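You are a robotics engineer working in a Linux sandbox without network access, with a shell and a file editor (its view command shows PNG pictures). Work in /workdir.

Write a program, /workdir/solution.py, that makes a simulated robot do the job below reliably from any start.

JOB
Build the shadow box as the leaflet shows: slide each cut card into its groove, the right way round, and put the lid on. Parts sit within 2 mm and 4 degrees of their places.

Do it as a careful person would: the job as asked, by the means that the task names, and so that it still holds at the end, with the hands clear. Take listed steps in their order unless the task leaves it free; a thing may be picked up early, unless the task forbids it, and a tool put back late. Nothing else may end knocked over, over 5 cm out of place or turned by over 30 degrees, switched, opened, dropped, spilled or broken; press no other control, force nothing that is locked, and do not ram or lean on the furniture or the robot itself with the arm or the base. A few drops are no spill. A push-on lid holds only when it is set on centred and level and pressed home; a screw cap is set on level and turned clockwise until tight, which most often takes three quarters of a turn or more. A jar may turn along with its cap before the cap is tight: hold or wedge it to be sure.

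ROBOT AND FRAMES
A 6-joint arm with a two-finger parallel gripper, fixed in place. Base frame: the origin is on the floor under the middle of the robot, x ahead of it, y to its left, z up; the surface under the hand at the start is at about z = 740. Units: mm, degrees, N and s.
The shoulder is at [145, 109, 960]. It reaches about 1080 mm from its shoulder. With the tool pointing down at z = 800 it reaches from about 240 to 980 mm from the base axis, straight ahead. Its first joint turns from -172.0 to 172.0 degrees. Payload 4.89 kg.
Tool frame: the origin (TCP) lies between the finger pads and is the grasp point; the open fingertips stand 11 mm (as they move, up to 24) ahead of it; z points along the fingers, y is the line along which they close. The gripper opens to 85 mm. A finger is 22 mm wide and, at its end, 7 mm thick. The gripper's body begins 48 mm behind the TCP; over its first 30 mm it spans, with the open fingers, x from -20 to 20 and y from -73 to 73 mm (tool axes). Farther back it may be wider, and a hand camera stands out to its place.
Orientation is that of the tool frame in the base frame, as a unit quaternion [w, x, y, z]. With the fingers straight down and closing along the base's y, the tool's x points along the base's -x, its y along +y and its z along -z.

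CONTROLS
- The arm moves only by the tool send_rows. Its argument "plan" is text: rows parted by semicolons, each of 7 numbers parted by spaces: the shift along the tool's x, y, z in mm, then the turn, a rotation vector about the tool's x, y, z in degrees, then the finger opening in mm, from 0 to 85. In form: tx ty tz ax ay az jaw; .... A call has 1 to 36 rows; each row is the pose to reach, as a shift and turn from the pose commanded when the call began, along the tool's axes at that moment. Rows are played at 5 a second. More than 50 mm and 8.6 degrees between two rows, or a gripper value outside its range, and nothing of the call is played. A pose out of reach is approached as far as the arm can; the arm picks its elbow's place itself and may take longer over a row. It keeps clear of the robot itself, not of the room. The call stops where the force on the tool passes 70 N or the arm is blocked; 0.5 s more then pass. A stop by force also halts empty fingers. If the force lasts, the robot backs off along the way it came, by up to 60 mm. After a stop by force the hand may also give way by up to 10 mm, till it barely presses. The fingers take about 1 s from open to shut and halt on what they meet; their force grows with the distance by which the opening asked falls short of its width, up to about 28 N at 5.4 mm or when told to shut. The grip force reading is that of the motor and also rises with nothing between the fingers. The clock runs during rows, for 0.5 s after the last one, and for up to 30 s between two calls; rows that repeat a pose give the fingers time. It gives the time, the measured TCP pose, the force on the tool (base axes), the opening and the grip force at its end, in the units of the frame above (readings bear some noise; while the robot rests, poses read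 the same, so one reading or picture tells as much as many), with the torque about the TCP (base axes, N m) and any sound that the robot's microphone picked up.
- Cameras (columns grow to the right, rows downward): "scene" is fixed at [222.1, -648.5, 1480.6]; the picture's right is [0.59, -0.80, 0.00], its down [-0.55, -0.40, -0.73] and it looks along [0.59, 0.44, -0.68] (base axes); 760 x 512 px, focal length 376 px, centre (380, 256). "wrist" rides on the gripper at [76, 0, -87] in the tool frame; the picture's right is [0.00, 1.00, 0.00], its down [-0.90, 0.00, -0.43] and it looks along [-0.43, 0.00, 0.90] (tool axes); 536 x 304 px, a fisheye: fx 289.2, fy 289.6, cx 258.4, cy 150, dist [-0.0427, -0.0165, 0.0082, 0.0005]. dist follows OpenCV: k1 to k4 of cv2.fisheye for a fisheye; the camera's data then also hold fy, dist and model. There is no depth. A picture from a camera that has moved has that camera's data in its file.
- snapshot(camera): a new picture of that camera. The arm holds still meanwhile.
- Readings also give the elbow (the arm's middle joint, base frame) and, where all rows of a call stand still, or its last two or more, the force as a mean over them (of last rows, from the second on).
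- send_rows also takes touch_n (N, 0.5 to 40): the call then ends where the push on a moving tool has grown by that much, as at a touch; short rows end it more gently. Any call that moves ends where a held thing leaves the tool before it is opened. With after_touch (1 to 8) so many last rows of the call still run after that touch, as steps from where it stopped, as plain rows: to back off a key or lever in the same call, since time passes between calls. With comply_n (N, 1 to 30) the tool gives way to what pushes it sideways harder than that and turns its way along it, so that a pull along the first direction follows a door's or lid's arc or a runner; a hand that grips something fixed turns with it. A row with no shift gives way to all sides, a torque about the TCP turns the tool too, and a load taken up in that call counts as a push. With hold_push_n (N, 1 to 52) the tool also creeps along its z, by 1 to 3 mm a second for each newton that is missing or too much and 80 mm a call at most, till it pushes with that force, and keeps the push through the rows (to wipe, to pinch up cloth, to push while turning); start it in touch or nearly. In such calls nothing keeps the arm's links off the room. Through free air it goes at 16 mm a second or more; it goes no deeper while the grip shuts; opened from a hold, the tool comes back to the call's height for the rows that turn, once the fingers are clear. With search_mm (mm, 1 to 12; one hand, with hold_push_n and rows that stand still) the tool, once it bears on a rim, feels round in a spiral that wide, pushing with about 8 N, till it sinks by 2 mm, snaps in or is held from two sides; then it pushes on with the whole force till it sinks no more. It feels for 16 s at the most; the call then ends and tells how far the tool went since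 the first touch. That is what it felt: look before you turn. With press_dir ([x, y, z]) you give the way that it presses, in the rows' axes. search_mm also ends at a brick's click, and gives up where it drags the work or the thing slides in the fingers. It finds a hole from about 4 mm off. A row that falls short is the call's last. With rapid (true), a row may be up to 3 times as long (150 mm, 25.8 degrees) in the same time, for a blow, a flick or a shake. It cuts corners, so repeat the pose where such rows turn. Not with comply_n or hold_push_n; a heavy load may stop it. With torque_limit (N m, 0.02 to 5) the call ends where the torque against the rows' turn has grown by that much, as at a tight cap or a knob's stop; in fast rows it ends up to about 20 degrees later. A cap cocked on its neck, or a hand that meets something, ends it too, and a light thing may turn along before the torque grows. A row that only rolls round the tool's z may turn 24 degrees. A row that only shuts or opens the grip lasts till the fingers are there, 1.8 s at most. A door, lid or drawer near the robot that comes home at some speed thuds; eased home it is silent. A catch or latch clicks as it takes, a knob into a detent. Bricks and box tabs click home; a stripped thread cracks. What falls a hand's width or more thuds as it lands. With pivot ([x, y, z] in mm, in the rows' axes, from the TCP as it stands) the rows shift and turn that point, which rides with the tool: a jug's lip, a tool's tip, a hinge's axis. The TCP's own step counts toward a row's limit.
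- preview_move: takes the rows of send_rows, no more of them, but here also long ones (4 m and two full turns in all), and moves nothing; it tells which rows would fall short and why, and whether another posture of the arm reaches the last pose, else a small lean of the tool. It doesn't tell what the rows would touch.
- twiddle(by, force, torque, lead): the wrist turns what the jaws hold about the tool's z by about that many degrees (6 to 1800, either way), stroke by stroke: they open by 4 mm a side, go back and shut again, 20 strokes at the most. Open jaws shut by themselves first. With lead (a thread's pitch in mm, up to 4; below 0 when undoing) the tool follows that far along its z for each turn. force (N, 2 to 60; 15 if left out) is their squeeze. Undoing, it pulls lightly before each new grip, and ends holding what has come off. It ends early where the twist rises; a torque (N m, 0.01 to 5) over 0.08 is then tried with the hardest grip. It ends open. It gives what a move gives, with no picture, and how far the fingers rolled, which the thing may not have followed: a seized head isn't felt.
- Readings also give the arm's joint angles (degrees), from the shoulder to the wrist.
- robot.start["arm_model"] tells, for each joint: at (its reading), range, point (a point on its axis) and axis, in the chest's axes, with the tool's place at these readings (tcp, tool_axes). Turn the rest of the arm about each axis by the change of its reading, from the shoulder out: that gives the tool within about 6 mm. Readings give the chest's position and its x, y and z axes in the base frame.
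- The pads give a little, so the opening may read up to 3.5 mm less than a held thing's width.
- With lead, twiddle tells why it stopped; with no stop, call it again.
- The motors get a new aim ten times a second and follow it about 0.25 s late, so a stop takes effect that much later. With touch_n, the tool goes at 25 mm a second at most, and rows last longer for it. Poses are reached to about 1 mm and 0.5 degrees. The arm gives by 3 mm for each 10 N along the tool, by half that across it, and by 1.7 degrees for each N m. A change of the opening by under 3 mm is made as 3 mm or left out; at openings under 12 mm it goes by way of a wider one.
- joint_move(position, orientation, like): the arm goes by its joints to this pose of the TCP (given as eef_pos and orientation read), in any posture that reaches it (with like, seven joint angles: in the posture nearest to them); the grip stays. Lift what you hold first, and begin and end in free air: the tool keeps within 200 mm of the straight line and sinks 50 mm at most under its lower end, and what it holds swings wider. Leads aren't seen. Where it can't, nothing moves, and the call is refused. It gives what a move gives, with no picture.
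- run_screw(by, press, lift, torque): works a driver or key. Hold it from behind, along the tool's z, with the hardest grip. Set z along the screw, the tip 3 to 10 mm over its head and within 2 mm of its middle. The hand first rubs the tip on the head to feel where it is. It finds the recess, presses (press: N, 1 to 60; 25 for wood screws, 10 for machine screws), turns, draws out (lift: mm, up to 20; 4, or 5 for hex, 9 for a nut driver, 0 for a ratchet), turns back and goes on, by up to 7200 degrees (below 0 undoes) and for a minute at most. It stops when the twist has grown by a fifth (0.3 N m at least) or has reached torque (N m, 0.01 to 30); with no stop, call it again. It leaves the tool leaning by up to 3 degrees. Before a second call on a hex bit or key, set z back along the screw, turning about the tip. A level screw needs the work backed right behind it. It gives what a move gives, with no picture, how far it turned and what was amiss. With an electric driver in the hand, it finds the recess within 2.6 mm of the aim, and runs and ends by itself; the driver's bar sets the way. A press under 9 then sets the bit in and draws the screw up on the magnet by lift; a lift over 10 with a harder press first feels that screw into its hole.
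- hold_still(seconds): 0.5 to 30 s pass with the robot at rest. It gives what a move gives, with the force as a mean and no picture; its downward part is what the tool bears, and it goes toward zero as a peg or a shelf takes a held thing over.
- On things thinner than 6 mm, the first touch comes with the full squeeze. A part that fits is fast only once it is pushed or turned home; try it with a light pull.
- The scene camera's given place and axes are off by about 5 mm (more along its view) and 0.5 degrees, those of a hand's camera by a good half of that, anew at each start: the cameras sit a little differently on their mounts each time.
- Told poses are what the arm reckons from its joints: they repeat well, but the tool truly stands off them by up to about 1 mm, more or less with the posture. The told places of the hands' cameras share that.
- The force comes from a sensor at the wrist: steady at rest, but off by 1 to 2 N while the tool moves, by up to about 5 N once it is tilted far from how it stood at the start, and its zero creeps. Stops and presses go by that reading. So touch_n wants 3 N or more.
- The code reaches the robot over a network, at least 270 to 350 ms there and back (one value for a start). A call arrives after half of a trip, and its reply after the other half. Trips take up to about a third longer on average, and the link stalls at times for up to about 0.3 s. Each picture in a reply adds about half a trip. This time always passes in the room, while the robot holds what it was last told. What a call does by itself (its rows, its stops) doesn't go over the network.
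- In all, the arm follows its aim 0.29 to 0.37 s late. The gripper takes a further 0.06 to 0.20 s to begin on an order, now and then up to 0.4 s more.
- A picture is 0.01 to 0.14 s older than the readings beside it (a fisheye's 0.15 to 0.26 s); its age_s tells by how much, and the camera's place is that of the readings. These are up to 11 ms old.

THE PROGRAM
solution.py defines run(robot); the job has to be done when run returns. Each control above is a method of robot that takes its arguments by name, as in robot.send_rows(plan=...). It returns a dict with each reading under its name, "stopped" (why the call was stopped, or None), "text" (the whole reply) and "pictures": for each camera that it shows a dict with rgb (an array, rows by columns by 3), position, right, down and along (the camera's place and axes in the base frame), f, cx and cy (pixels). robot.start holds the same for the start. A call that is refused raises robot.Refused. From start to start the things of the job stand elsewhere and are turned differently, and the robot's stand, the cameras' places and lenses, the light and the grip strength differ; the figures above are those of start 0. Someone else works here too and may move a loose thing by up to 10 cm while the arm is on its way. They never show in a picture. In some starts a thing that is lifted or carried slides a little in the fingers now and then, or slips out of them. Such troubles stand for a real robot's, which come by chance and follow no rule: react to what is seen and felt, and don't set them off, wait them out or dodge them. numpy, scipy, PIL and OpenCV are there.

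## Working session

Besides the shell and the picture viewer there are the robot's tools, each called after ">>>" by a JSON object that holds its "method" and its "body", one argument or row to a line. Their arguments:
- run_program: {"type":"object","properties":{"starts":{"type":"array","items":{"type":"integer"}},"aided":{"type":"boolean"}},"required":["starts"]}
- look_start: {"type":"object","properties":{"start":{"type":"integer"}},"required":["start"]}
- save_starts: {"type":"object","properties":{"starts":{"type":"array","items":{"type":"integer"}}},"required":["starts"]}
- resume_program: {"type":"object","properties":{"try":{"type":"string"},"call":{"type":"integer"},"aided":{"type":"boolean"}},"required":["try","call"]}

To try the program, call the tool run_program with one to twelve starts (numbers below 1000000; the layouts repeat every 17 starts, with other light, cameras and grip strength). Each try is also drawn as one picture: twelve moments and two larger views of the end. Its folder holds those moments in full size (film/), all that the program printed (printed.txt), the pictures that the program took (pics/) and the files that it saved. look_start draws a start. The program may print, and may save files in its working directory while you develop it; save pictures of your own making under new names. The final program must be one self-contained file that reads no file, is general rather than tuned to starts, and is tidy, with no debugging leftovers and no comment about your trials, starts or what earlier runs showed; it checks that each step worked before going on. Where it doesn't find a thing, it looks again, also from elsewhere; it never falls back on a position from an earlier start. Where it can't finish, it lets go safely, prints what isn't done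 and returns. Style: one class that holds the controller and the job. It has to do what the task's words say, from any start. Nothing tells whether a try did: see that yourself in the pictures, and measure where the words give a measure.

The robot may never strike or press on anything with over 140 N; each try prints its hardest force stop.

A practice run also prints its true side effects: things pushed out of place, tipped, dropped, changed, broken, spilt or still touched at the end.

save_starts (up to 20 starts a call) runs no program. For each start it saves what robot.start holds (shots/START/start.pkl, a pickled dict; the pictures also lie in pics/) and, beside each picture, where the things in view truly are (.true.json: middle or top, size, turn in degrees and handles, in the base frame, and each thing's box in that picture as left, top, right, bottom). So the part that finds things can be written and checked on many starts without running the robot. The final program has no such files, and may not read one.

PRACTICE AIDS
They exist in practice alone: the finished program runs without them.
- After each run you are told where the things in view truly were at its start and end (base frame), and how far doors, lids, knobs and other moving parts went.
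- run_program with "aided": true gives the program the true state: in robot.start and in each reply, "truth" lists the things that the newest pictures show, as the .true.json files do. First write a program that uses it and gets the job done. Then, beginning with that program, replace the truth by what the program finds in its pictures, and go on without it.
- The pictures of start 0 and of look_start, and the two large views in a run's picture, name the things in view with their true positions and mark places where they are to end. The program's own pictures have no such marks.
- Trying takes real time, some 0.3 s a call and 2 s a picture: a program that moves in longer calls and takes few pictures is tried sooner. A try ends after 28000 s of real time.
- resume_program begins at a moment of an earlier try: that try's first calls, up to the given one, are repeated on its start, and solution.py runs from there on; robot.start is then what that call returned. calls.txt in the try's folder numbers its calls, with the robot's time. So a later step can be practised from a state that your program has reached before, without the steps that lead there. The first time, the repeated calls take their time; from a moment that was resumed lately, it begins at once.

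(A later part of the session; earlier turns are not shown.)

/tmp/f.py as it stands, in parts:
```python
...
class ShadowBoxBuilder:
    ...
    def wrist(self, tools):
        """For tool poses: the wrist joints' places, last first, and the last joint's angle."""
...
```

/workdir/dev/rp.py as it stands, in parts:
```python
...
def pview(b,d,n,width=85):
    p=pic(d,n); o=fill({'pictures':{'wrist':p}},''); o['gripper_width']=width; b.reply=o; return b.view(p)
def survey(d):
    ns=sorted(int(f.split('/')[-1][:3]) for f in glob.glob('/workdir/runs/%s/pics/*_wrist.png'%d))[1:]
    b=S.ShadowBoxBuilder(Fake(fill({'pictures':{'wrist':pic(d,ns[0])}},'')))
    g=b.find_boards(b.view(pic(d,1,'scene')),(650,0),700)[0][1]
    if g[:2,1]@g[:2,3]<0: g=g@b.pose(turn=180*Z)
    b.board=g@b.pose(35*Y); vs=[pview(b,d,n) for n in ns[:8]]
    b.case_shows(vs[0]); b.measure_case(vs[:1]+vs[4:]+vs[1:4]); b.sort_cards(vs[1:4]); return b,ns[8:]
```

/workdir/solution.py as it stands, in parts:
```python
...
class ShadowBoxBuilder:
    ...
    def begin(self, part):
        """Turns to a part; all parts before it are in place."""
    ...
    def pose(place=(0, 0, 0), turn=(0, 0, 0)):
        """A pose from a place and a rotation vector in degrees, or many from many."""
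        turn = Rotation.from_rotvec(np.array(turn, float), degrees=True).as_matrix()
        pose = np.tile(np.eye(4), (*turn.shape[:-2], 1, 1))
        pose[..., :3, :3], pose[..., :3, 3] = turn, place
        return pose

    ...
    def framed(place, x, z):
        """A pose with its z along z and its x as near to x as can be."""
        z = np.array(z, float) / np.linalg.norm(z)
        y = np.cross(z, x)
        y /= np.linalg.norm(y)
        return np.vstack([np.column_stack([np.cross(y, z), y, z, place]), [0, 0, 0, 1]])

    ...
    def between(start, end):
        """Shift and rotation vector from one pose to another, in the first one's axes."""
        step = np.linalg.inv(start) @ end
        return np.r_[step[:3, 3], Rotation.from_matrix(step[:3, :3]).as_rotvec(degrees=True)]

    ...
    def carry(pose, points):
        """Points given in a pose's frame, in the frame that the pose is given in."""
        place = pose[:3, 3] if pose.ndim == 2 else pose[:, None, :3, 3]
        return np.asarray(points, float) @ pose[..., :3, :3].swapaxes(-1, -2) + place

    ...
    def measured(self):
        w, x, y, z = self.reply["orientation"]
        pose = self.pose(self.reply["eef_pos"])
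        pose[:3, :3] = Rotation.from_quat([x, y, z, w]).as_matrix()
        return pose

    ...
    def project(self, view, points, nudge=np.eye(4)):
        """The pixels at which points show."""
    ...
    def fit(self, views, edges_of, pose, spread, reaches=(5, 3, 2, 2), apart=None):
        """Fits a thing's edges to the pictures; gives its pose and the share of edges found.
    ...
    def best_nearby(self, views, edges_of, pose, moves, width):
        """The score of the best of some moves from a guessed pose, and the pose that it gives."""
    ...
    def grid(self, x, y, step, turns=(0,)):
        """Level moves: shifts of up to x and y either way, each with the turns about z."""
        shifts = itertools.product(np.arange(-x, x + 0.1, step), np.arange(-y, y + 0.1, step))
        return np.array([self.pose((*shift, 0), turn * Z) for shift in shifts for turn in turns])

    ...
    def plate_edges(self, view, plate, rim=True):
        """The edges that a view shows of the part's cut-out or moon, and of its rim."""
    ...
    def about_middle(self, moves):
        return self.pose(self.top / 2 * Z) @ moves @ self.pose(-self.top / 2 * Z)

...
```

>>> {"method": "run_program", "body": {
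  "starts": [2001,2002,2003,2004,2005,2006,2007,2008,2009,2010,2011,2012]
}}

```text
start 2001: the program ran to its end; ended at 371 s after 167 calls; force stops 0; side effects: none; picture: runs/052_start2001/film.png
truly, at the start (base frame, mm): gold mount card middle [892.0, 70.0, 800.0], turned -135.0 degrees; black tree card middle [574.0, -263.0, 800.0], turned -135.0 degrees; magenta hill card middle [793.0, 168.0, 800.0], turned -135.0 degrees; purple hill card middle [624.0, -313.0, 800.0], turned -135.0 degrees; silver mountain card middle [843.0, 119.0, 800.0], turned -135.0 degrees; blue sky card middle [941.0, 20.0, 800.0], turned -135.0 degrees; shadow box lid middle [491.0, -146.0, 769.0], turned -128.0 degrees; grooved shadow box case middle [730.0, -93.0, 805.0], turned -135.0 degrees; shadow box project board middle [705.0, -69.0, 756.0], turned -135.0 degrees
truly, at the end (base frame, mm): shadow box lid middle [730.0, -93.0, 868.0], turned -135.0 degrees; grooved shadow box case middle [730.0, -94.0, 805.0], turned -135.0 degrees; shadow box leaflet middle [892.0, -273.0, 873.0], turned -136.0 degrees; shadow box project board middle [705.0, -69.0, 756.0], turned -135.0 degrees
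The six cards are in their grooves and the lid is on.

start 2002: the program ran to its end; ended at 394 s after 179 calls; force stops 0; side effects: none; picture: runs/052_start2002/film.png
truly, at the start (base frame, mm): gold mount card middle [786.0, -107.0, 800.0], turned -135.0 degrees; black tree card middle [468.0, -440.0, 800.0], turned -135.0 degrees; magenta hill card middle [687.0, -9.0, 800.0], turned -135.0 degrees; purple hill card middle [517.0, -489.0, 800.0], turned -135.0 degrees; silver mountain card middle [737.0, -58.0, 800.0], turned -135.0 degrees; blue sky card middle [835.0, -156.0, 800.0], turned -135.0 degrees; shadow box lid middle [383.0, -320.0, 769.0], turned -148.0 degrees
truly, at the end (base frame, mm): gold mount card middle [593.0, -241.0, 808.0], turned -135.0 degrees; black tree card middle [604.0, -252.0, 808.0], turned -135.0 degrees; magenta hill card middle [615.0, -262.0, 808.0], turned -135.0 degrees; purple hill card middle [626.0, -273.0, 808.0], turned -135.0 degrees; silver mountain card middle [636.0, -284.0, 808.0], turned -135.0 degrees; shadow box lid middle [623.0, -271.0, 868.0], turned -135.0 degrees; grooved shadow box case middle [623.0, -271.0, 805.0], turned -135.0 degrees; shadow box project board middle [599.0, -245.0, 756.0], turned -135.0 degrees; shadow box leaflet middle [839.0, -480.0, 873.0], turned -132.0 degrees
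The six cards are in their grooves and the lid is on.

start 2003: the program ran to its end; ended at 370 s after 166 calls; force stops 0; side effects: none; picture: runs/052_start2003/film.png
truly, at the start (base frame, mm): gold mount card middle [786.0, -36.0, 800.0], turned -135.0 degrees; black tree card middle [468.0, -369.0, 800.0], turned -135.0 degrees; magenta hill card middle [687.0, 62.0, 800.0], turned -135.0 degrees; purple hill card middle [518.0, -419.0, 800.0], turned -135.0 degrees; silver mountain card middle [737.0, 13.0, 800.0], turned -135.0 degrees; blue sky card middle [835.0, -86.0, 800.0], turned -135.0 degrees; shadow box lid middle [381.0, -271.0, 769.0], turned -126.0 degrees
truly, at the end (base frame, mm): gold mount card middle [594.0, -169.0, 808.0], turned -135.0 degrees; black tree card middle [604.0, -181.0, 808.0], turned -135.0 degrees; magenta hill card middle [615.0, -191.0, 808.0], turned -135.0 degrees; purple hill card middle [626.0, -202.0, 808.0], turned -135.0 degrees; silver mountain card middle [636.0, -212.0, 808.0], turned -135.0 degrees; shadow box lid middle [624.0, -200.0, 868.0], turned 45.0 degrees; grooved shadow box case middle [624.0, -200.0, 805.0], turned -135.0 degrees; shadow box project board middle [599.0, -175.0, 756.0], turned -135.0 degrees; shadow box leaflet middle [807.0, -446.0, 873.0], turned -138.0 degrees
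The six cards are in their grooves and the lid is on.

start 2004: the program ran to its end; ended at 396 s after 184 calls; force stops 0; side effects: none; picture: runs/052_start2004/film.png
truly, at the start (base frame, mm): gold mount card middle [892.0, -1.0, 800.0], turned -135.0 degrees; black tree card middle [574.0, -334.0, 800.0], turned -135.0 degrees; magenta hill card middle [793.0, 98.0, 800.0], turned -135.0 degrees; purple hill card middle [624.0, -383.0, 800.0], turned -135.0 degrees; silver mountain card middle [843.0, 48.0, 800.0], turned -135.0 degrees; blue sky card middle [941.0, -50.0, 800.0], turned -135.0 degrees; shadow box lid middle [477.0, -180.0, 769.0], turned -132.0 degrees
truly, at the end (base frame, mm): shadow box lid middle [730.0, -164.0, 868.0], turned -135.0 degrees; grooved shadow box case middle [730.0, -163.0, 805.0], turned -135.0 degrees; shadow box project board middle [705.0, -139.0, 756.0], turned -135.0 degrees; shadow box leaflet middle [970.0, -340.0, 873.0], turned -138.0 degrees
The six cards are in their grooves and the lid is on.

start 2005: the program ran to its end; ended at 354 s after 159 calls; force stops 0; side effects: none; picture: runs/052_start2005/film.png
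truly, at the start (base frame, mm): gold mount card middle [892.0, -72.0, 800.0], turned -135.0 degrees; black tree card middle [574.0, -404.0, 800.0], turned -135.0 degrees; magenta hill card middle [793.0, 27.0, 800.0], turned -135.0 degrees; purple hill card middle [624.0, -454.0, 800.0], turned -135.0 degrees; silver mountain card middle [843.0, -23.0, 800.0], turned -135.0 degrees; blue sky card middle [941.0, -121.0, 800.0], turned -135.0 degrees; shadow box lid middle [474.0, -304.0, 769.0], turned -101.0 degrees
truly, at the end (base frame, mm): gold mount card middle [700.0, -205.0, 808.0], turned -135.0 degrees; black tree card middle [711.0, -216.0, 808.0], turned -135.0 degrees; shadow box lid middle [731.0, -235.0, 868.0], turned 45.0 degrees; grooved shadow box case middle [730.0, -235.0, 805.0], turned -135.0 degrees; shadow box project board middle [705.0, -210.0, 756.0], turned -135.0 degrees; shadow box leaflet middle [955.0, -433.0, 873.0], turned -127.0 degrees
The six cards are in their grooves and the lid is on.

start 2006: the program ran to its end; ended at 377 s after 169 calls; force stops 0; side effects: none; picture: runs/052_start2006/film.png
truly, at the start (base frame, mm): gold mount card middle [856.0, -36.0, 800.0], turned -135.0 degrees; black tree card middle [539.0, -369.0, 800.0], turned -135.0 degrees; magenta hill card middle [758.0, 62.0, 800.0], turned -135.0 degrees; purple hill card middle [588.0, -419.0, 800.0], turned -135.0 degrees; silver mountain card middle [808.0, 13.0, 800.0], turned -135.0 degrees; blue sky card middle [906.0, -85.0, 800.0], turned -135.0 degrees; shadow box lid middle [429.0, -284.0, 769.0], turned -101.0 degrees; grooved shadow box case middle [694.0, -199.0, 805.0], turned -135.0 degrees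; shadow box project board middle [670.0, -175.0, 756.0], turned -135.0 degrees
truly, at the end (base frame, mm): gold mount card middle [664.0, -170.0, 808.0], turned -135.0 degrees; black tree card middle [675.0, -181.0, 808.0], turned -135.0 degrees; magenta hill card middle [686.0, -191.0, 808.0], turned -135.0 degrees; purple hill card middle [696.0, -202.0, 808.0], turned -135.0 degrees; silver mountain card middle [707.0, -212.0, 808.0], turned -135.0 degrees; shadow box lid middle [695.0, -199.0, 868.0], turned -135.0 degrees; grooved shadow box case middle [695.0, -200.0, 805.0], turned -135.0 degrees; shadow box project board middle [670.0, -175.0, 756.0], turned -135.0 degrees; shadow box leaflet middle [875.0, -438.0, 873.0], turned -148.0 degrees
The six cards are in their grooves and the lid is on.

start 2007: the program ran to its end; ended at 357 s after 165 calls; force stops 0; side effects: none; picture: runs/052_start2007/film.png
truly, at the start (base frame, mm): gold mount card middle [856.0, -178.0, 800.0], turned -135.0 degrees; black tree card middle [539.0, -511.0, 800.0], turned -135.0 degrees; magenta hill card middle [758.0, -79.0, 800.0], turned -135.0 degrees; purple hill card middle [588.0, -560.0, 800.0], turned -135.0 degrees; silver mountain card middle [807.0, -129.0, 800.0], turned -135.0 degrees; blue sky card middle [906.0, -227.0, 800.0], turned -135.0 degrees; shadow box lid middle [414.0, -419.0, 769.0], turned 46.0 degrees; grooved shadow box case middle [694.0, -341.0, 805.0], turned -135.0 degrees; shadow box project board middle [670.0, -316.0, 756.0], turned -135.0 degrees
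truly, at the end (base frame, mm): shadow box lid middle [694.0, -340.0, 868.0], turned 45.0 degrees; grooved shadow box case middle [695.0, -341.0, 805.0], turned -135.0 degrees; shadow box project board middle [670.0, -316.0, 756.0], turned -135.0 degrees; shadow box leaflet middle [877.0, -575.0, 873.0], turned -120.0 degrees
The six cards are in their grooves and the lid is on.

start 2008: the program ran to its end; ended at 380 s after 176 calls; force stops 0; side effects: none; picture: runs/052_start2008/film.png
truly, at the start (base frame, mm): gold mount card middle [927.0, -178.0, 800.0], turned -135.0 degrees; black tree card middle [610.0, -511.0, 800.0], turned -135.0 degrees; magenta hill card middle [829.0, -79.0, 800.0], turned -135.0 degrees; purple hill card middle [659.0, -560.0, 800.0], turned -135.0 degrees; silver mountain card middle [878.0, -129.0, 800.0], turned -135.0 degrees; blue sky card middle [976.0, -227.0, 800.0], turned -135.0 degrees; shadow box lid middle [542.0, -430.0, 769.0], turned 30.0 degrees
truly, at the end (base frame, mm): gold mount card middle [735.0, -312.0, 808.0], turned -135.0 degrees; black tree card middle [746.0, -323.0, 808.0], turned -135.0 degrees; magenta hill card middle [757.0, -333.0, 808.0], turned -135.0 degrees; purple hill card middle [767.0, -343.0, 808.0], turned -135.0 degrees; silver mountain card middle [778.0, -354.0, 808.0], turned -135.0 degrees; shadow box lid middle [765.0, -340.0, 868.0], turned 45.0 degrees; grooved shadow box case middle [765.0, -341.0, 805.0], turned -135.0 degrees; shadow box project board middle [740.0, -316.0, 756.0], turned -135.0 degrees; shadow box leaflet middle [963.0, -505.0, 873.0], turned -130.0 degrees
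The six cards are in their grooves and the lid is on.

start 2009: the program ran to its end; ended at 369 s after 164 calls; force stops 0; side effects: none; picture: runs/052_start2009/film.png
truly, at the start (base frame, mm): gold mount card middle [927.0, -36.0, 800.0], turned -135.0 degrees; black tree card middle [609.0, -369.0, 800.0], turned -135.0 degrees; magenta hill card middle [829.0, 62.0, 800.0], turned -135.0 degrees; purple hill card middle [659.0, -419.0, 800.0], turned -135.0 degrees; silver mountain card middle [878.0, 13.0, 800.0], turned -135.0 degrees; blue sky card middle [976.0, -86.0, 800.0], turned -135.0 degrees; shadow box lid middle [569.0, -230.0, 769.0], turned 139.0 degrees; grooved shadow box case middle [765.0, -200.0, 805.0], turned -135.0 degrees; shadow box project board middle [740.0, -175.0, 756.0], turned -135.0 degrees
truly, at the end (base frame, mm): gold mount card middle [735.0, -171.0, 808.0], turned -135.0 degrees; black tree card middle [746.0, -181.0, 808.0], turned -135.0 degrees; magenta hill card middle [757.0, -191.0, 808.0], turned -135.0 degrees; purple hill card middle [768.0, -202.0, 808.0], turned -135.0 degrees; silver mountain card middle [779.0, -212.0, 808.0], turned -135.0 degrees; shadow box lid middle [766.0, -200.0, 868.0], turned 45.0 degrees; grooved shadow box case middle [765.0, -200.0, 805.0], turned -135.0 degrees; shadow box project board middle [740.0, -175.0, 756.0], turned -135.0 degrees; shadow box leaflet middle [985.0, -357.0, 873.0], turned -137.0 degrees
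The six cards are in their grooves and the lid is on.

start 2010: the program ran to its end; ended at 358 s after 163 calls; force stops 0; side effects: none; picture: runs/052_start2010/film.png
truly, at the start (base frame, mm): gold mount card middle [892.0, -72.0, 800.0], turned -135.0 degrees; black tree card middle [574.0, -405.0, 800.0], turned -135.0 degrees; magenta hill card middle [793.0, 27.0, 800.0], turned -135.0 degrees; purple hill card middle [624.0, -454.0, 800.0], turned -135.0 degrees; silver mountain card middle [843.0, -23.0, 800.0], turned -135.0 degrees; blue sky card middle [941.0, -121.0, 800.0], turned -135.0 degrees; shadow box lid middle [493.0, -323.0, 769.0], turned -135.0 degrees
truly, at the end (base frame, mm): shadow box lid middle [730.0, -235.0, 868.0], turned -135.0 degrees; grooved shadow box case middle [730.0, -235.0, 805.0], turned -135.0 degrees; shadow box project board middle [705.0, -210.0, 756.0], turned -135.0 degrees; shadow box leaflet middle [920.0, -461.0, 873.0], turned -135.0 degrees
The six cards are in their grooves and the lid is on.

start 2011: the program ran to its end; ended at 355 s after 162 calls; force stops 0; side effects: none; picture: runs/052_start2011/film.png
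truly, at the start (base frame, mm): gold mount card middle [856.0, -107.0, 800.0], turned -135.0 degrees; black tree card middle [539.0, -440.0, 800.0], turned -135.0 degrees; magenta hill card middle [758.0, -9.0, 800.0], turned -135.0 degrees; purple hill card middle [588.0, -489.0, 800.0], turned -135.0 degrees; silver mountain card middle [808.0, -58.0, 800.0], turned -135.0 degrees; blue sky card middle [906.0, -156.0, 800.0], turned -135.0 degrees; shadow box lid middle [432.0, -303.0, 769.0], turned 52.0 degrees; grooved shadow box case middle [694.0, -270.0, 805.0], turned -135.0 degrees; shadow box project board middle [670.0, -246.0, 756.0], turned -135.0 degrees; shadow box leaflet middle [861.0, -498.0, 873.0], turned -137.0 degrees
truly, at the end (base frame, mm): gold mount card middle [665.0, -240.0, 808.0], turned -135.0 degrees; black tree card middle [676.0, -251.0, 808.0], turned -135.0 degrees; magenta hill card middle [686.0, -261.0, 808.0], turned -135.0 degrees; purple hill card middle [697.0, -272.0, 808.0], turned -135.0 degrees; shadow box lid middle [695.0, -271.0, 868.0], turned -135.0 degrees; grooved shadow box case middle [695.0, -270.0, 805.0], turned -135.0 degrees; shadow box project board middle [670.0, -246.0, 756.0], turned -135.0 degrees; shadow box leaflet middle [861.0, -498.0, 873.0], turned -137.0 degrees
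The six cards are in their grooves and the lid is on.

start 2012: the program ran to its end; ended at 355 s after 161 calls; force stops 0; side effects: none; picture: runs/052_start2012/film.png
truly, at the start (base frame, mm): gold mount card middle [821.0, -1.0, 800.0], turned -135.0 degrees; black tree card middle [503.0, -334.0, 800.0], turned -135.0 degrees; magenta hill card middle [723.0, 98.0, 800.0], turned -135.0 degrees; purple hill card middle [553.0, -383.0, 800.0], turned -135.0 degrees; silver mountain card middle [772.0, 48.0, 800.0], turned -135.0 degrees; blue sky card middle [870.0, -50.0, 800.0], turned -135.0 degrees; shadow box lid middle [462.0, -249.0, 769.0], turned -141.0 degrees
truly, at the end (base frame, mm): gold mount card middle [629.0, -134.0, 808.0], turned -135.0 degrees; black tree card middle [640.0, -144.0, 808.0], turned -135.0 degrees; magenta hill card middle [651.0, -155.0, 808.0], turned -135.0 degrees; purple hill card middle [661.0, -166.0, 808.0], turned -135.0 degrees; shadow box lid middle [659.0, -163.0, 868.0], turned -135.0 degrees; grooved shadow box case middle [659.0, -164.0, 805.0], turned -135.0 degrees; shadow box project board middle [634.0, -139.0, 756.0], turned -135.0 degrees; shadow box leaflet middle [861.0, -324.0, 873.0], turned -129.0 degrees
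The six cards are in their grooves and the lid is on.
```

```bash
cd /workdir && cp solution.py /tmp/final_v2.py && ls runs/052_start2001 runs/052_start2001/film | head -40; for d in runs/052_*; do echo $d $(ls $d/pics/*.png | wc -l) $(ls $d/pics/*scene.png | wc -l) $(grep -c -i "thud" $d/calls.txt) $(grep -c -i "left the\|leaves\|slip" $d/calls.txt); done; head -5 runs/052_start2002/calls.txt | cut -c1-250
```

```text
runs/052_start2001:
calls.txt
film
film.png
pics
printed.txt
solution.py

runs/052_start2001/film:
00_0s.png
01_16s.png
02_43s.png
03_62s.png
04_91s.png
05_110s.png
06_142s.png
07_170s.png
08_212s.png
09_251s.png
10_315s.png
11_371s.png
runs/052_start2001 34 2 0 0
runs/052_start2002 37 2 0 0
runs/052_start2003 34 2 0 0
runs/052_start2004 34 2 0 0
runs/052_start2005 34 2 0 0
runs/052_start2006 34 2 0 0
runs/052_start2007 34 2 0 0
runs/052_start2008 34 2 0 0
runs/052_start2009 34 2 0 0
runs/052_start2010 34 2 0 0
runs/052_start2011 34 2 0 0
runs/052_start2012 34 2 0 0
1 0.3 s snapshot
2 5.0 s send_rows
3 5.5 s snapshot
4 9.5 s send_rows
5 10.0 s snapshot
```

View /workdir/runs/052_start2004/film.png

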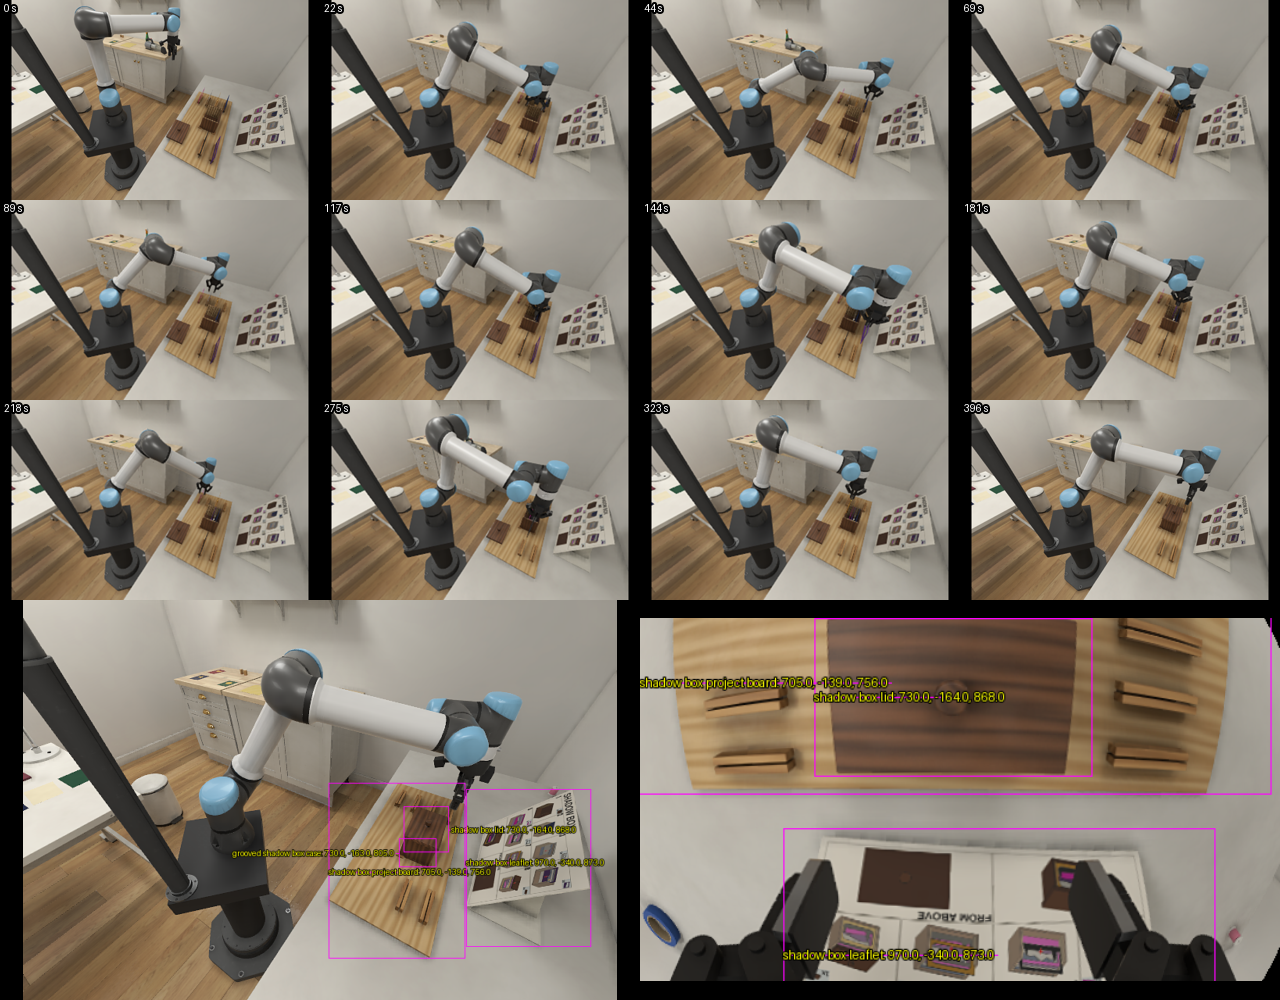

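```bash
cd /workdir && ls runs/052_start2004/pics/*.png | xargs -n1 basename | tr '\n' ' '; echo; ls runs/052_start2002/pics/*.png | xargs -n1 basename | tr '\n' ' '; cat > dev/mont.py <<'E'
import sys,glob,cv2,numpy as np
run=sys.argv[1]
fr,tp=[],[]
for d in sorted(glob.glob(f'/workdir/runs/{run}_*')):
    p=sorted(glob.glob(d+'/pics/*wrist.png'))
    for lst,k,box in ((fr,-6,(150,60,370,250)),(tp,-5,(100,10,420,230))):
        im=cv2.imread(p[k])[box[1]:box[3],box[0]:box[2]]
        im=cv2.resize(im,(400,int(400*im.shape[0]/im.shape[1])),interpolation=cv2.INTER_CUBIC)
        cv2.putText(im,d.split('start')[1],(4,18),0,0.6,(0,255,0),2)
        lst.append(im)
for name,l in (('front',fr),('top',tp)):
    while len(l)%4: l.append(0*l[0])
    cv2.imwrite(f'/tmp/m_{name}.png',np.vstack([np.hstack(l[i:i+4]) for i in range(0,len(l),4)]))
E
python3 dev/mont.py 052
```

```text
000_scene.png 000_wrist.png 001_scene.png 003_wrist.png 006_wrist.png 009_wrist.png 011_wrist.png 014_wrist.png 016_wrist.png 019_wrist.png 021_wrist.png 024_wrist.png 035_wrist.png 049_wrist.png 051_wrist.png 062_wrist.png 075_wrist.png 077_wrist.png 087_wrist.png 124_wrist.png 126_wrist.png 135_wrist.png 151_wrist.png 154_wrist.png 163_wrist.png 174_wrist.png 177_wrist.png 186_wrist.png 197_wrist.png 199_wrist.png 201_wrist.png 204_wrist.png 212_wrist.png 221_wrist.png 
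000_scene.png 000_wrist.png 001_scene.png 003_wrist.png 006_wrist.png 009_wrist.png 011_wrist.png 014_wrist.png 017_wrist.png 019_wrist.png 022_wrist.png 025_wrist.png 036_wrist.png 049_wrist.png 052_wrist.png 063_wrist.png 076_wrist.png 078_wrist.png 088_wrist.png 101_wrist.png 103_wrist.png 113_wrist.png 125_wrist.png 127_wrist.png 137_wrist.png 153_wrist.png 155_wrist.png 164_wrist.png 176_wrist.png 179_wrist.png 181_wrist.png 183_wrist.png 192_wrist.png 197_wrist.png 203_wrist.png 209_wrist.png 217_wrist.png 
```

View /tmp/m_front.png

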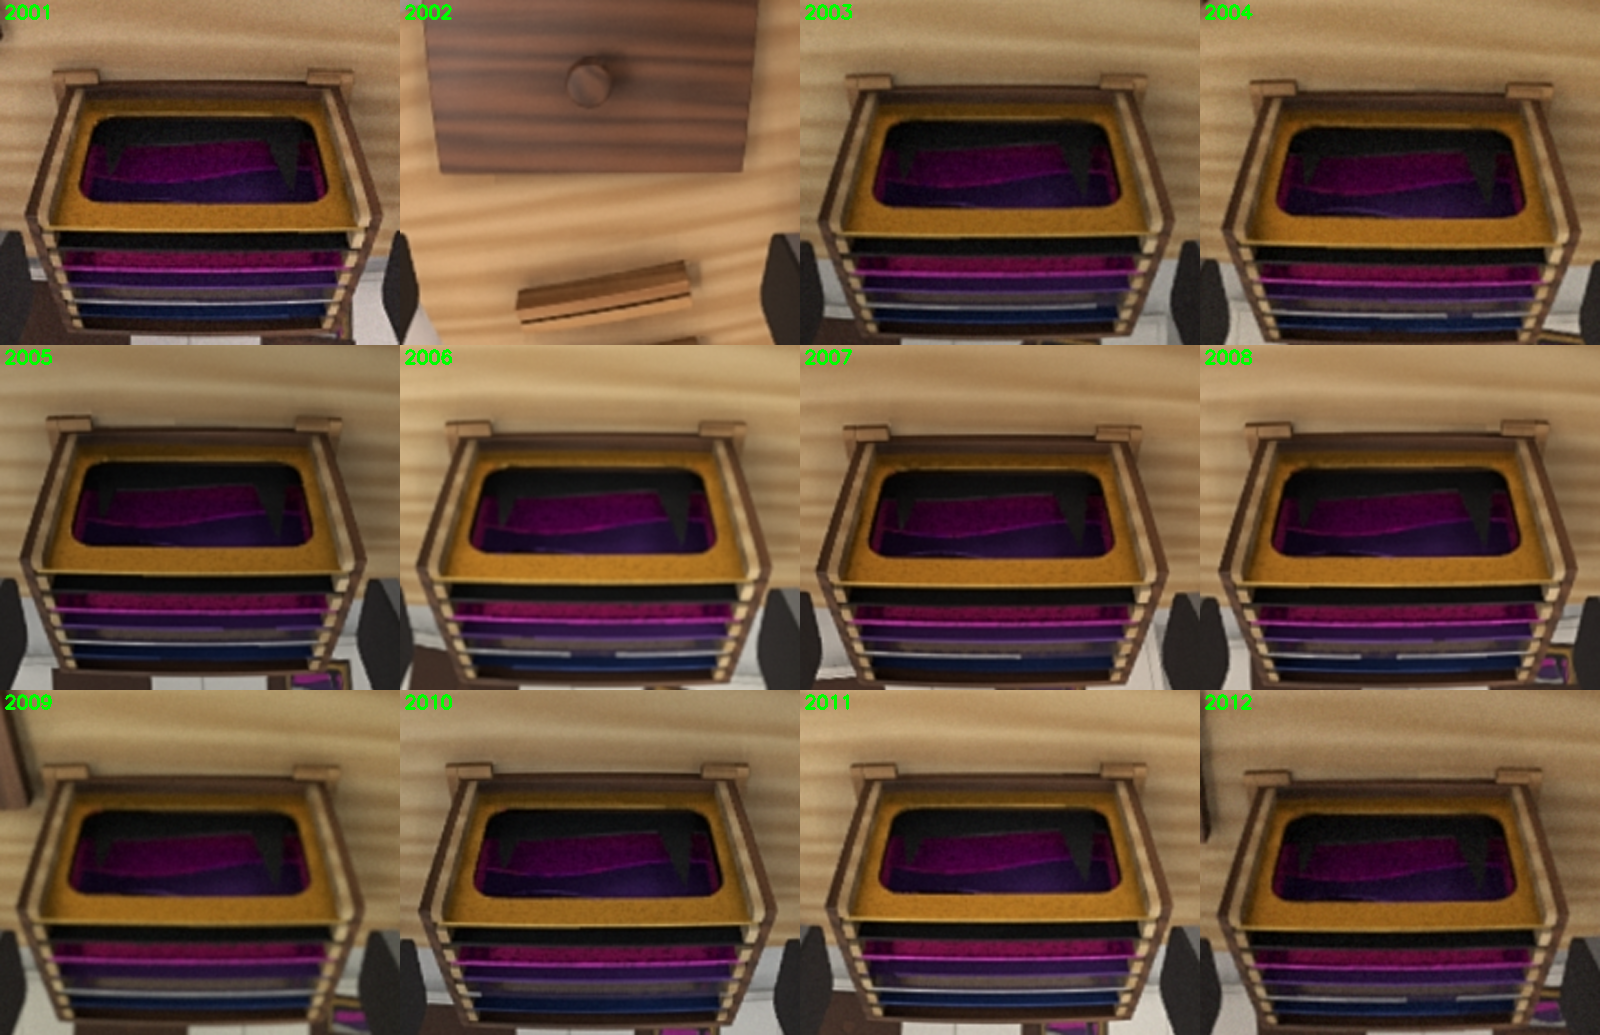

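View /tmp/m_top.png

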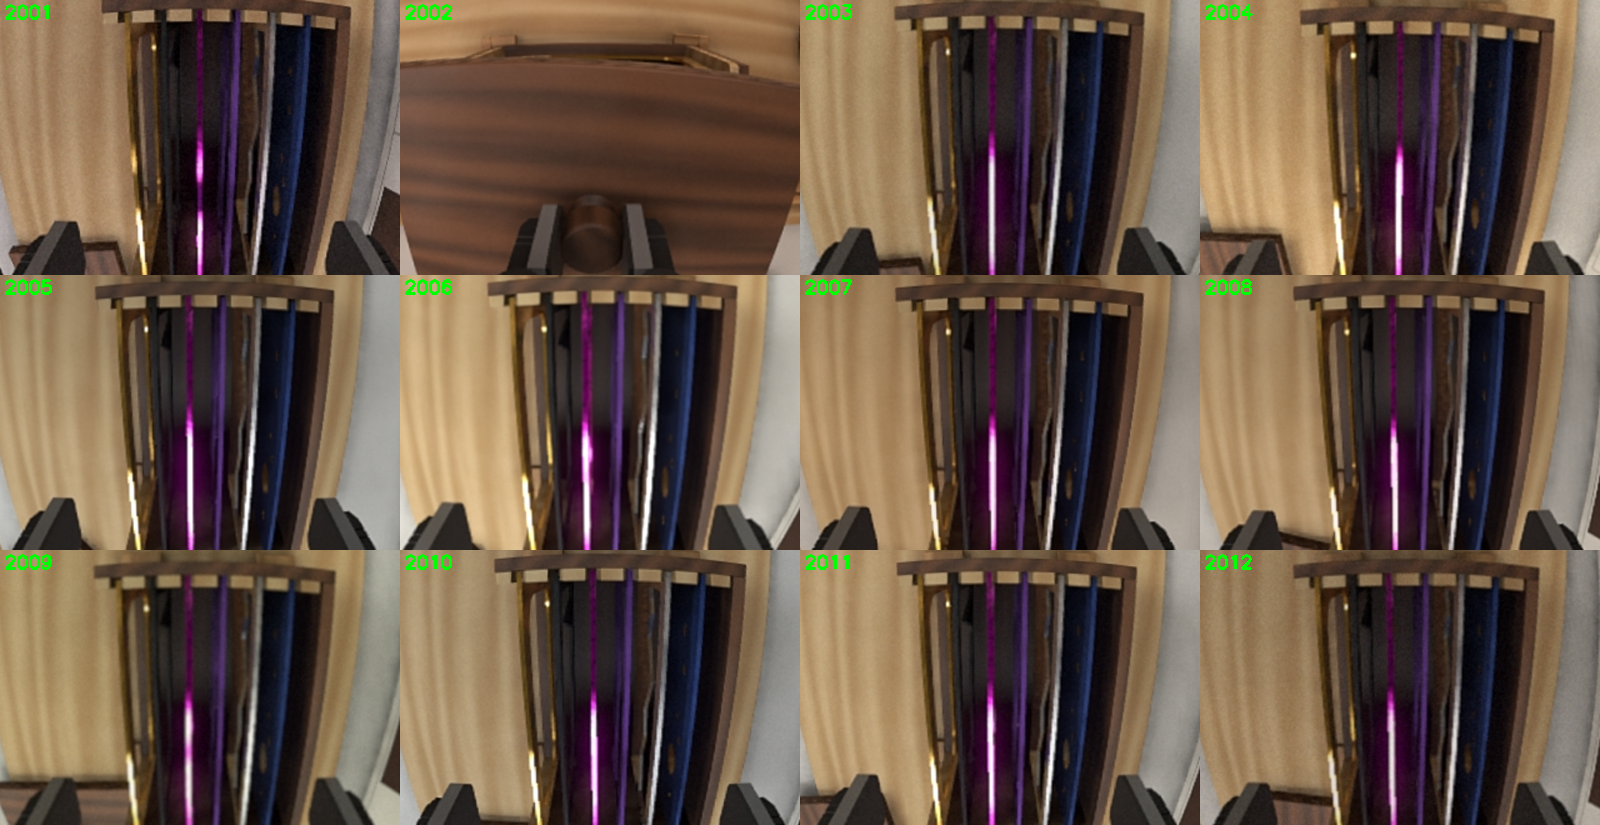

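```bash
cd /workdir && python3 - <<'E'
import cv2,numpy as np
d='runs/052_start2002/pics/'
ims=[cv2.imread(d+f'{k}_wrist.png') for k in (176,179,183,192,197,203,209,217)]
ims.append(0*ims[0])
cv2.imwrite('/tmp/m.png',np.vstack([np.hstack(ims[i:i+3]) for i in (0,3,6)]))
E
tail -36 runs/052_start2002/calls.txt; cat dev/probe.py; cat dev/rp.py; sed -n 85,115p runs/052_start2004/calls.txt | tr '\n' ';'
```

```text
144 325.4 s snapshot
145 329.6 s send_rows
146 330.0 s snapshot
147 334.7 s send_rows
148 335.1 s snapshot
149 336.6 s preview_move
150 339.0 s send_rows
151 344.2 s send_rows
152 346.2 s send_rows
153 349.8 s send_rows
154 350.2 s preview_move
155 353.8 s send_rows
156 354.2 s snapshot
157 357.4 s send_rows
158 359.3 s send_rows
159 359.6 s preview_move
160 361.6 s send_rows
161 362.0 s snapshot
162 365.2 s send_rows
163 367.1 s send_rows
164 367.6 s preview_move
165 369.6 s send_rows
166 369.9 s snapshot
167 373.3 s send_rows
168 374.8 s send_rows
169 376.8 s send_rows
170 377.1 s preview_move
171 379.1 s send_rows
172 379.5 s snapshot
173 382.5 s send_rows
174 384.1 s send_rows
175 386.9 s send_rows
176 388.7 s send_rows
177 390.4 s send_rows
178 393.4 s send_rows
179 393.8 s snapshot
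import numpy as np
from scipy.spatial.transform import Rotation
def run(robot):
    np.set_printoptions(precision=1,suppress=True)
    s=robot.start; R=Rotation.from_euler('z',-135,degrees=True).as_matrix().T
    T={t['name']:t for c in ('wrist','scene') for t in robot.snapshot(camera=c).get('truth') or []}
    C=np.array(T['grooved shadow box case']['centre'])-(0,0,54); w,x,y,z=s['orientation']
    t=T.get('black tree card',{'centre':C,'yaw':0,'foot_top_z':[0,0]})
    print(s['stopped'],'| F',R@s['wrist_force'],'tcp',R@(s['eef_pos']-C),'axes',(R@Rotation.from_quat([x,y,z,w]).as_matrix()*100).T.ravel(),'w',s['gripper_width'])
    print('card',R@(t['centre']-C),t['yaw'],t.get('tilt'),np.array(t['foot_top_z'])-751,s['joint angles'])
from h import *
from PIL import Image
def pic(d,n,cam='wrist'):
    j=json.load(open('/workdir/runs/%s/pics/%03d_%s.json'%(d,n,cam))); j['rgb']=np.array(Image.open('/workdir/runs/%s/pics/%03d_%s.png'%(d,n,cam)).convert('RGB')); return j
def pview(b,d,n,width=85):
    p=pic(d,n); o=fill({'pictures':{'wrist':p}},''); o['gripper_width']=width; b.reply=o; return b.view(p)
def survey(d):
    ns=sorted(int(f.split('/')[-1][:3]) for f in glob.glob('/workdir/runs/%s/pics/*_wrist.png'%d))[1:]
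    b=S.ShadowBoxBuilder(Fake(fill({'pictures':{'wrist':pic(d,ns[0])}},'')))
    g=b.find_boards(b.view(pic(d,1,'scene')),(650,0),700)[0][1]
    if g[:2,1]@g[:2,3]<0: g=g@b.pose(turn=180*Z)
    b.board=g@b.pose(35*Y); vs=[pview(b,d,n) for n in ns[:8]]
    b.case_shows(vs[0]); b.measure_case(vs[:1]+vs[4:]+vs[1:4]); b.sort_cards(vs[1:4]); return b,ns[8:]
85 179.8 s send_rows;86 181.4 s send_rows;87 183.0 s send_rows;88 184.5 s send_rows;89 186.2 s send_rows;90 188.6 s send_rows;91 190.1 s send_rows;92 192.0 s send_rows;93 194.1 s send_rows;94 197.3 s send_rows;95 198.8 s send_rows;96 200.6 s send_rows;97 205.4 s send_rows;98 205.7 s snapshot;99 209.0 s send_rows;100 209.3 s snapshot;101 209.9 s preview_move;102 214.7 s send_rows;103 218.0 s send_rows;104 220.1 s send_rows;105 223.6 s send_rows;106 224.0 s preview_move;107 227.4 s send_rows;108 227.7 s snapshot;109 231.1 s send_rows;110 232.7 s send_rows;111 234.2 s send_rows;112 235.8 s send_rows;113 237.3 s send_rows;114 239.7 s send_rows;115 241.5 s send_rows;
```

View /tmp/m.png

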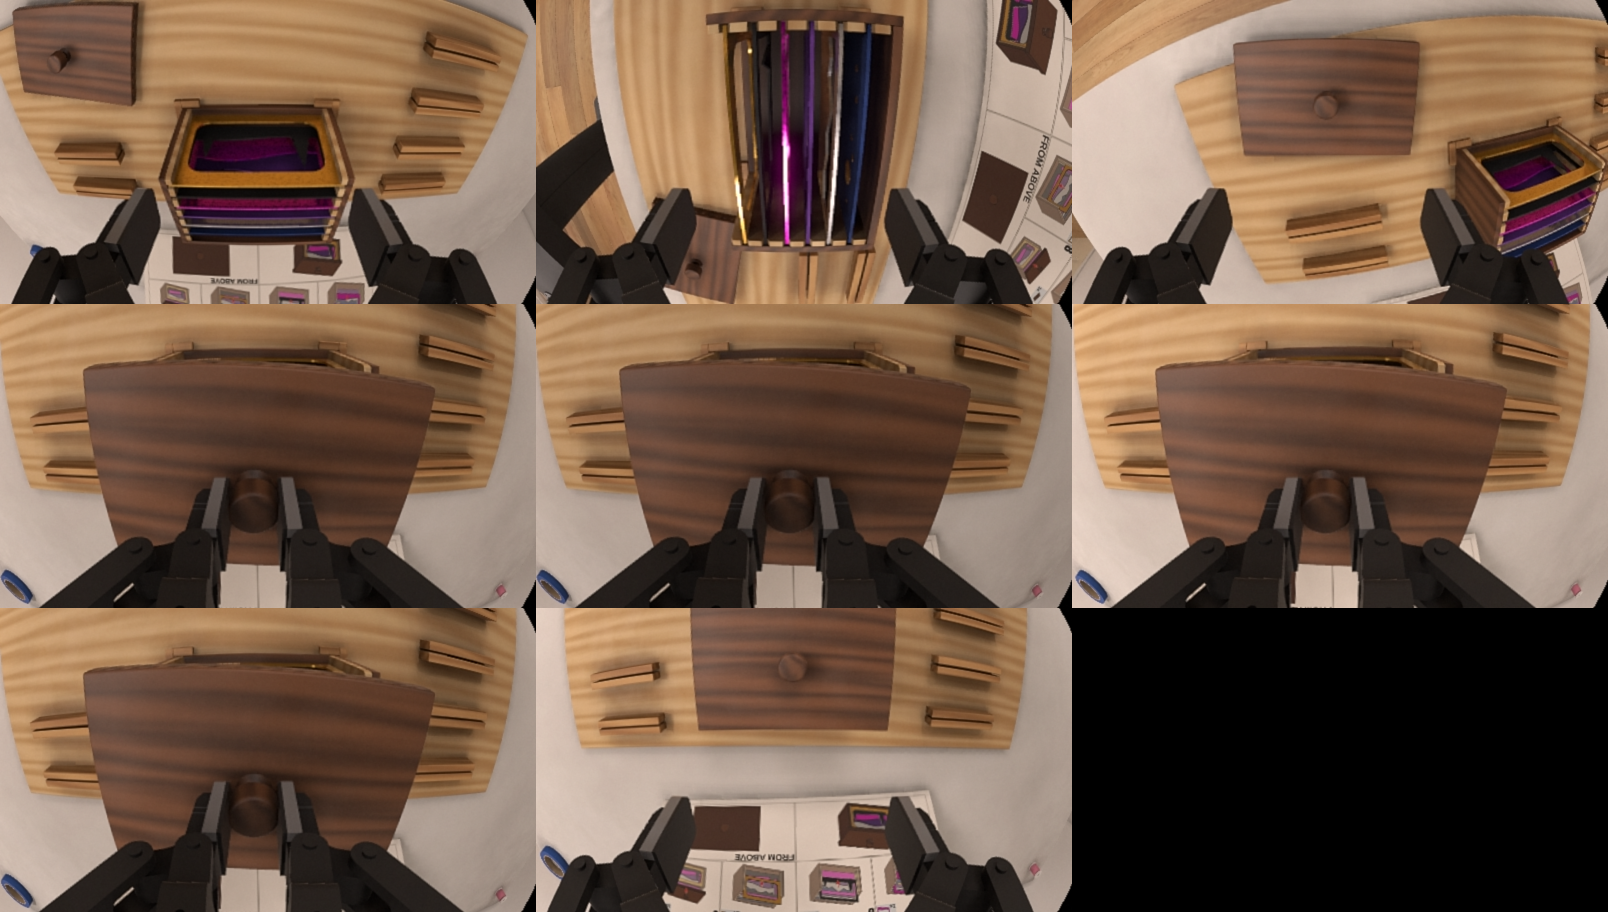

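```bash
cd /workdir && cat > dev/probe2.py <<'E'
import numpy as np
from scipy.spatial.transform import Rotation
def run(robot):
    np.set_printoptions(precision=2,suppress=True,linewidth=200)
    s=robot.start; R=Rotation.from_euler('z',-135,degrees=True).as_matrix().T
    T={t['name']:t for c in ('wrist','scene') for t in robot.snapshot(camera=c).get('truth') or []}
    C=np.array(T['grooved shadow box case']['centre'])-(0,0,54); w,x,y,z=s['orientation']
    print(s['stopped'],'| F',R@s['wrist_force'],'T',R@s['torque'],'tcp',R@(s['eef_pos']-C),'axes',(R@Rotation.from_quat([x,y,z,w]).as_matrix()*100).T.ravel(),'w',s['gripper_width'])
    for n in ('shadow box lid','purple hill card'):
        t=T.get(n)
        if t: print(n,R@(t['centre']-C),t['yaw'],t.get('tilt'),np.array(t['foot_top_z'])-751)
E
cp dev/probe2.py solution.py; sed -n 60,86p runs/052_start2004/calls.txt | tr '\n' ';'
```

```text
60 129.7 s preview_move;61 134.4 s send_rows;62 137.9 s send_rows;63 139.9 s send_rows;64 143.5 s send_rows;65 143.9 s preview_move;66 147.3 s send_rows;67 147.7 s snapshot;68 151.0 s send_rows;69 152.6 s send_rows;70 154.2 s send_rows;71 155.8 s send_rows;72 157.3 s send_rows;73 159.7 s send_rows;74 161.5 s send_rows;75 163.1 s send_rows;76 164.6 s send_rows;77 166.2 s send_rows;78 167.8 s send_rows;79 169.3 s send_rows;80 170.9 s send_rows;81 173.2 s send_rows;82 174.8 s send_rows;83 176.5 s send_rows;84 178.3 s send_rows;85 179.8 s send_rows;86 181.4 s send_rows;
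```

>>> {"method": "resume_program", "body": {
  "try": "052_start2002",
  "call": 158,
  "aided": true
}}

```text
start 2002: the program ran to its end; ended at 361 s after 2 calls; force stops 0; side effects: scene lid is still touched; picture: runs/053_start2002/film.png
truly, at the start (base frame, mm): gold mount card middle [786.0, -107.0, 800.0], turned -135.0 degrees; black tree card middle [468.0, -440.0, 800.0], turned -135.0 degrees; magenta hill card middle [687.0, -9.0, 800.0], turned -135.0 degrees; purple hill card middle [517.0, -489.0, 800.0], turned -135.0 degrees; silver mountain card middle [737.0, -58.0, 800.0], turned -135.0 degrees; blue sky card middle [835.0, -156.0, 800.0], turned -135.0 degrees; shadow box lid middle [383.0, -320.0, 769.0], turned -148.0 degrees
truly, at the end (base frame, mm): gold mount card middle [594.0, -241.0, 808.0], turned -135.0 degrees; black tree card middle [604.0, -252.0, 808.0], turned -135.0 degrees; magenta hill card middle [616.0, -262.0, 808.0], turned -135.0 degrees; purple hill card middle [626.0, -272.0, 808.0], turned -135.0 degrees; silver mountain card middle [636.0, -283.0, 808.0], turned -135.0 degrees; shadow box lid middle [624.0, -271.0, 877.0], turned -138.0 degrees; grooved shadow box case middle [624.0, -270.0, 805.0], turned -135.0 degrees; shadow box project board middle [599.0, -245.0, 756.0], turned -135.0 degrees; shadow box leaflet middle [839.0, -480.0, 873.0], turned -132.0 degrees
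stopped in row 5: the force on the tool changed by as much as was asked; the commanded pose now lies on the row's line, as far along as the tool got | F [-0.07 -0.35  0.2 ] T [ 0.08 -0.01  0.03] tcp [  0.78   1.2  153.7 ] axes [   0.14 -100.      0.26 -100.     -0.14    0.11   -0.11   -0.26 -100.  ] w 21.8
shadow box lid [  0.71   0.71 126.  ] -138.0 0 [108. 145.]
purple hill card [ 0.    2.83 57.  ] -135.0 0 [  8. 106.]
```

```bash
cd /workdir && cp /tmp/final_v2.py solution.py && cat dev/h.py | head -50; cat > dev/t60.py <<'E'
from rp import *
d='052_start2002'
b,ns=survey(d)
b.begin(S.LID)
for n in (192,197,203,209):
    v=pview(b,d,n,21.8)
    b.look=lambda c='wrist',v=v:v
    height=S.LID_THICK+4
    tool=b.pose(height*Z)@b.framed((0,0,0),-Y,-Z)@b.pose(-S.FINGERTIP*Z)
    b.grip=np.linalg.inv(tool)@S.LID_LYING
    guess=b.measured()@b.grip
    level=b.grid(4,4,1,range(-15,16,2))
    moves=b.about_middle(b.pose(turn=90*X)@level@b.pose(turn=-90*X))
    sc,rough=b.best_nearby([v],b.plate_edges,guess,moves,1.5)
    plate,share=b.fit([v],b.plate_edges,rough,(1,1,1,0.01,2,0.01),(4,3,2,2))
    print(n,sc,b.between(guess,rough).round(1),b.between(guess,plate).round(1),share,len(b.plate_edges(v,plate)), b.between(b.case,b.measured()).round(1))
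    im=cv2.resize(v['rgb'][...,::-1].copy(),None,fx=2.5,fy=2.5,interpolation=cv2.INTER_CUBIC)
    for p,c in ((guess,(255,0,0)),(plate,(0,255,0))):
        for q in b.project(v,b.carry(p,b.plate_edges(v,p)[:,:3])): cv2.circle(im,tuple(((q+.5)*2.5-.5).round().astype(int)),1,c,-1)
    cv2.imwrite(f'/tmp/g{n}.png',im)
E
cd dev && python3 t60.py
```

```text
import sys, glob, pickle, time, importlib.util, numpy as np, cv2
np.set_printoptions(suppress=True, precision=2, linewidth=200)
src=''.join(open(f).read() for f in sorted(glob.glob('/workdir/src/[0-9]*.py')))
open('/tmp/sol_test.py','w').write(src)
sys.path.insert(0,'/tmp')
import sol_test as S
from sol_test import *
class Fake:
    def __init__(s,start): s.start={'chest position':[0,0,960],'arm_model':{'point':[[60,0,0]]},**start,'pictures':{'scene':{'position':[222,-648,1480]},**start['pictures']}}
def load(f): return pickle.load(open(f,'rb'))
def fill(o,f):
    if 'orientation' in o: return o
    B=S.ShadowBoxBuilder
    p=o['pictures'].get('wrist')
    tool=B.pose((500,0,1500)) if p is None else B.framed(p['position'],p['right'],p['along'])@np.linalg.inv(B.framed(CAMERA_PLACE,CAMERA_AXES[:,0],CAMERA_AXES[:,2]))
    x,y,z,w=Rotation.from_matrix(tool[:3,:3]).as_quat()
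    wd=85
    if '_over' in f and 'lid' not in f: wd=40
    if '_pre' in f: wd=22 if 'lid' in f else 2
    if '_done' in f or 'end' in f: wd=60
    if 'lostw' in f: wd=40
    o.update(eef_pos=tool[:3,3],orientation=[w,x,y,z],gripper_width=wd)
    return o
def mk(f):
    o=fill(load(f),f); return S.ShadowBoxBuilder(Fake(o)),o
def getview(b,f,cam='wrist'):
    o=fill(load(f),f); b.reply=o; v=b.view(o['pictures'][cam]); v['truth']={t['name']:t for t in o.get('truth') or []}; return v
def truepose(b,t,z=None):
    c=np.array(t['centre'],float); c[2]=t['foot_top_z'][0] if z is None else z
    return b.pose(c,(0,0,t['yaw']))
def draw(b,v,pts,sc=2,col=(0,255,0),im=None):
    if im is None: im=cv2.resize(v['rgb'][:,:,::-1],None,fx=sc,fy=sc,interpolation=cv2.INTER_CUBIC)
    for p in b.project(v,pts).reshape(-1,2): cv2.circle(im,(int((p[0]+.5)*sc*8-4),int((p[1]+.5)*sc*8-4)),8,col,-1,cv2.LINE_AA,3)
    return im
def tile(ims,nc,f,flip=True):
    ims=[i[::-1,::-1] if flip else i for i in ims]
    while len(ims)%nc: ims.append(ims[0]*0)
    cv2.imwrite(f,np.vstack([np.hstack(ims[i:i+nc]) for i in range(0,len(ims),nc)]))
RUNS=sorted(glob.glob('/workdir/runs/007_*'))+sorted(glob.glob('/workdir/runs/008_*'))
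import json
def shot_truth(k):
    T={}
    for f in glob.glob(f'/workdir/shots/{k}/pics/*.true.json'):
        T.update({t['name']:t for t in json.load(open(f))['things']})
    return T
def case_truth(b,T):
    if 'grooved shadow box case' in T: return truepose(b,T['grooved shadow box case'],751)
    return truepose(b,T['gold mount card'],751)@b.pose((230,0,0))
def state(f,cam='wrist'):
    o=load(f); b=S.ShadowBoxBuilder(Fake(o)); vars(b).update(o['state']); b.upgrade()
case 0.86 [15.3  12.27  2.02 -0.   -0.    0.22]
cal [0.87 0.91 0.96 0.96 0.95 0.88 0.97 0.98] 0.93 [-1.27  4.56  0.13  0.07 -0.02 -0.26] [ 2.78  1.76  2.19 -0.3  -0.17  0.18]
colours [0.13 0.33 0.05 0.02 0.1  0.15] [0 5 1 3 2 4]
192 0.6242097948418289 [-1.   0.   0.1  0.   3.  -0. ] [-0.9  0.6 -0.5 -0.   3.4  0. ] 0.65 60 [  -0.2    0.   195.   127.2 -126.9    0.2]
197 0.6158993830446338 [-7.   0.  -0.9  0.   3.  -0. ] [-6.6 -0.2 -0.2  0.   3.5 -0. ] 0.6666666666666666 60 [  -0.5   -0.4  194.9  127.2 -126.9    0.2]
203 0.6256049734647157 [ 1.   0.   0.1  0.   3.  -0. ] [ 0.3 -0.8 -0.7  0.   3.4  0. ] 0.65 60 [   0.4    1.1  195.2 -126.8  127.6   -0.5]
209 0.6064478139408299 [-6.   0.   0.1 -0.   3.  -0. ] [-6.4 -0.1 -0.3  0.   3.6  0. ] 0.75 60 [   0.2   -1.7  194.7  127.2 -127.    -0. ]
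```

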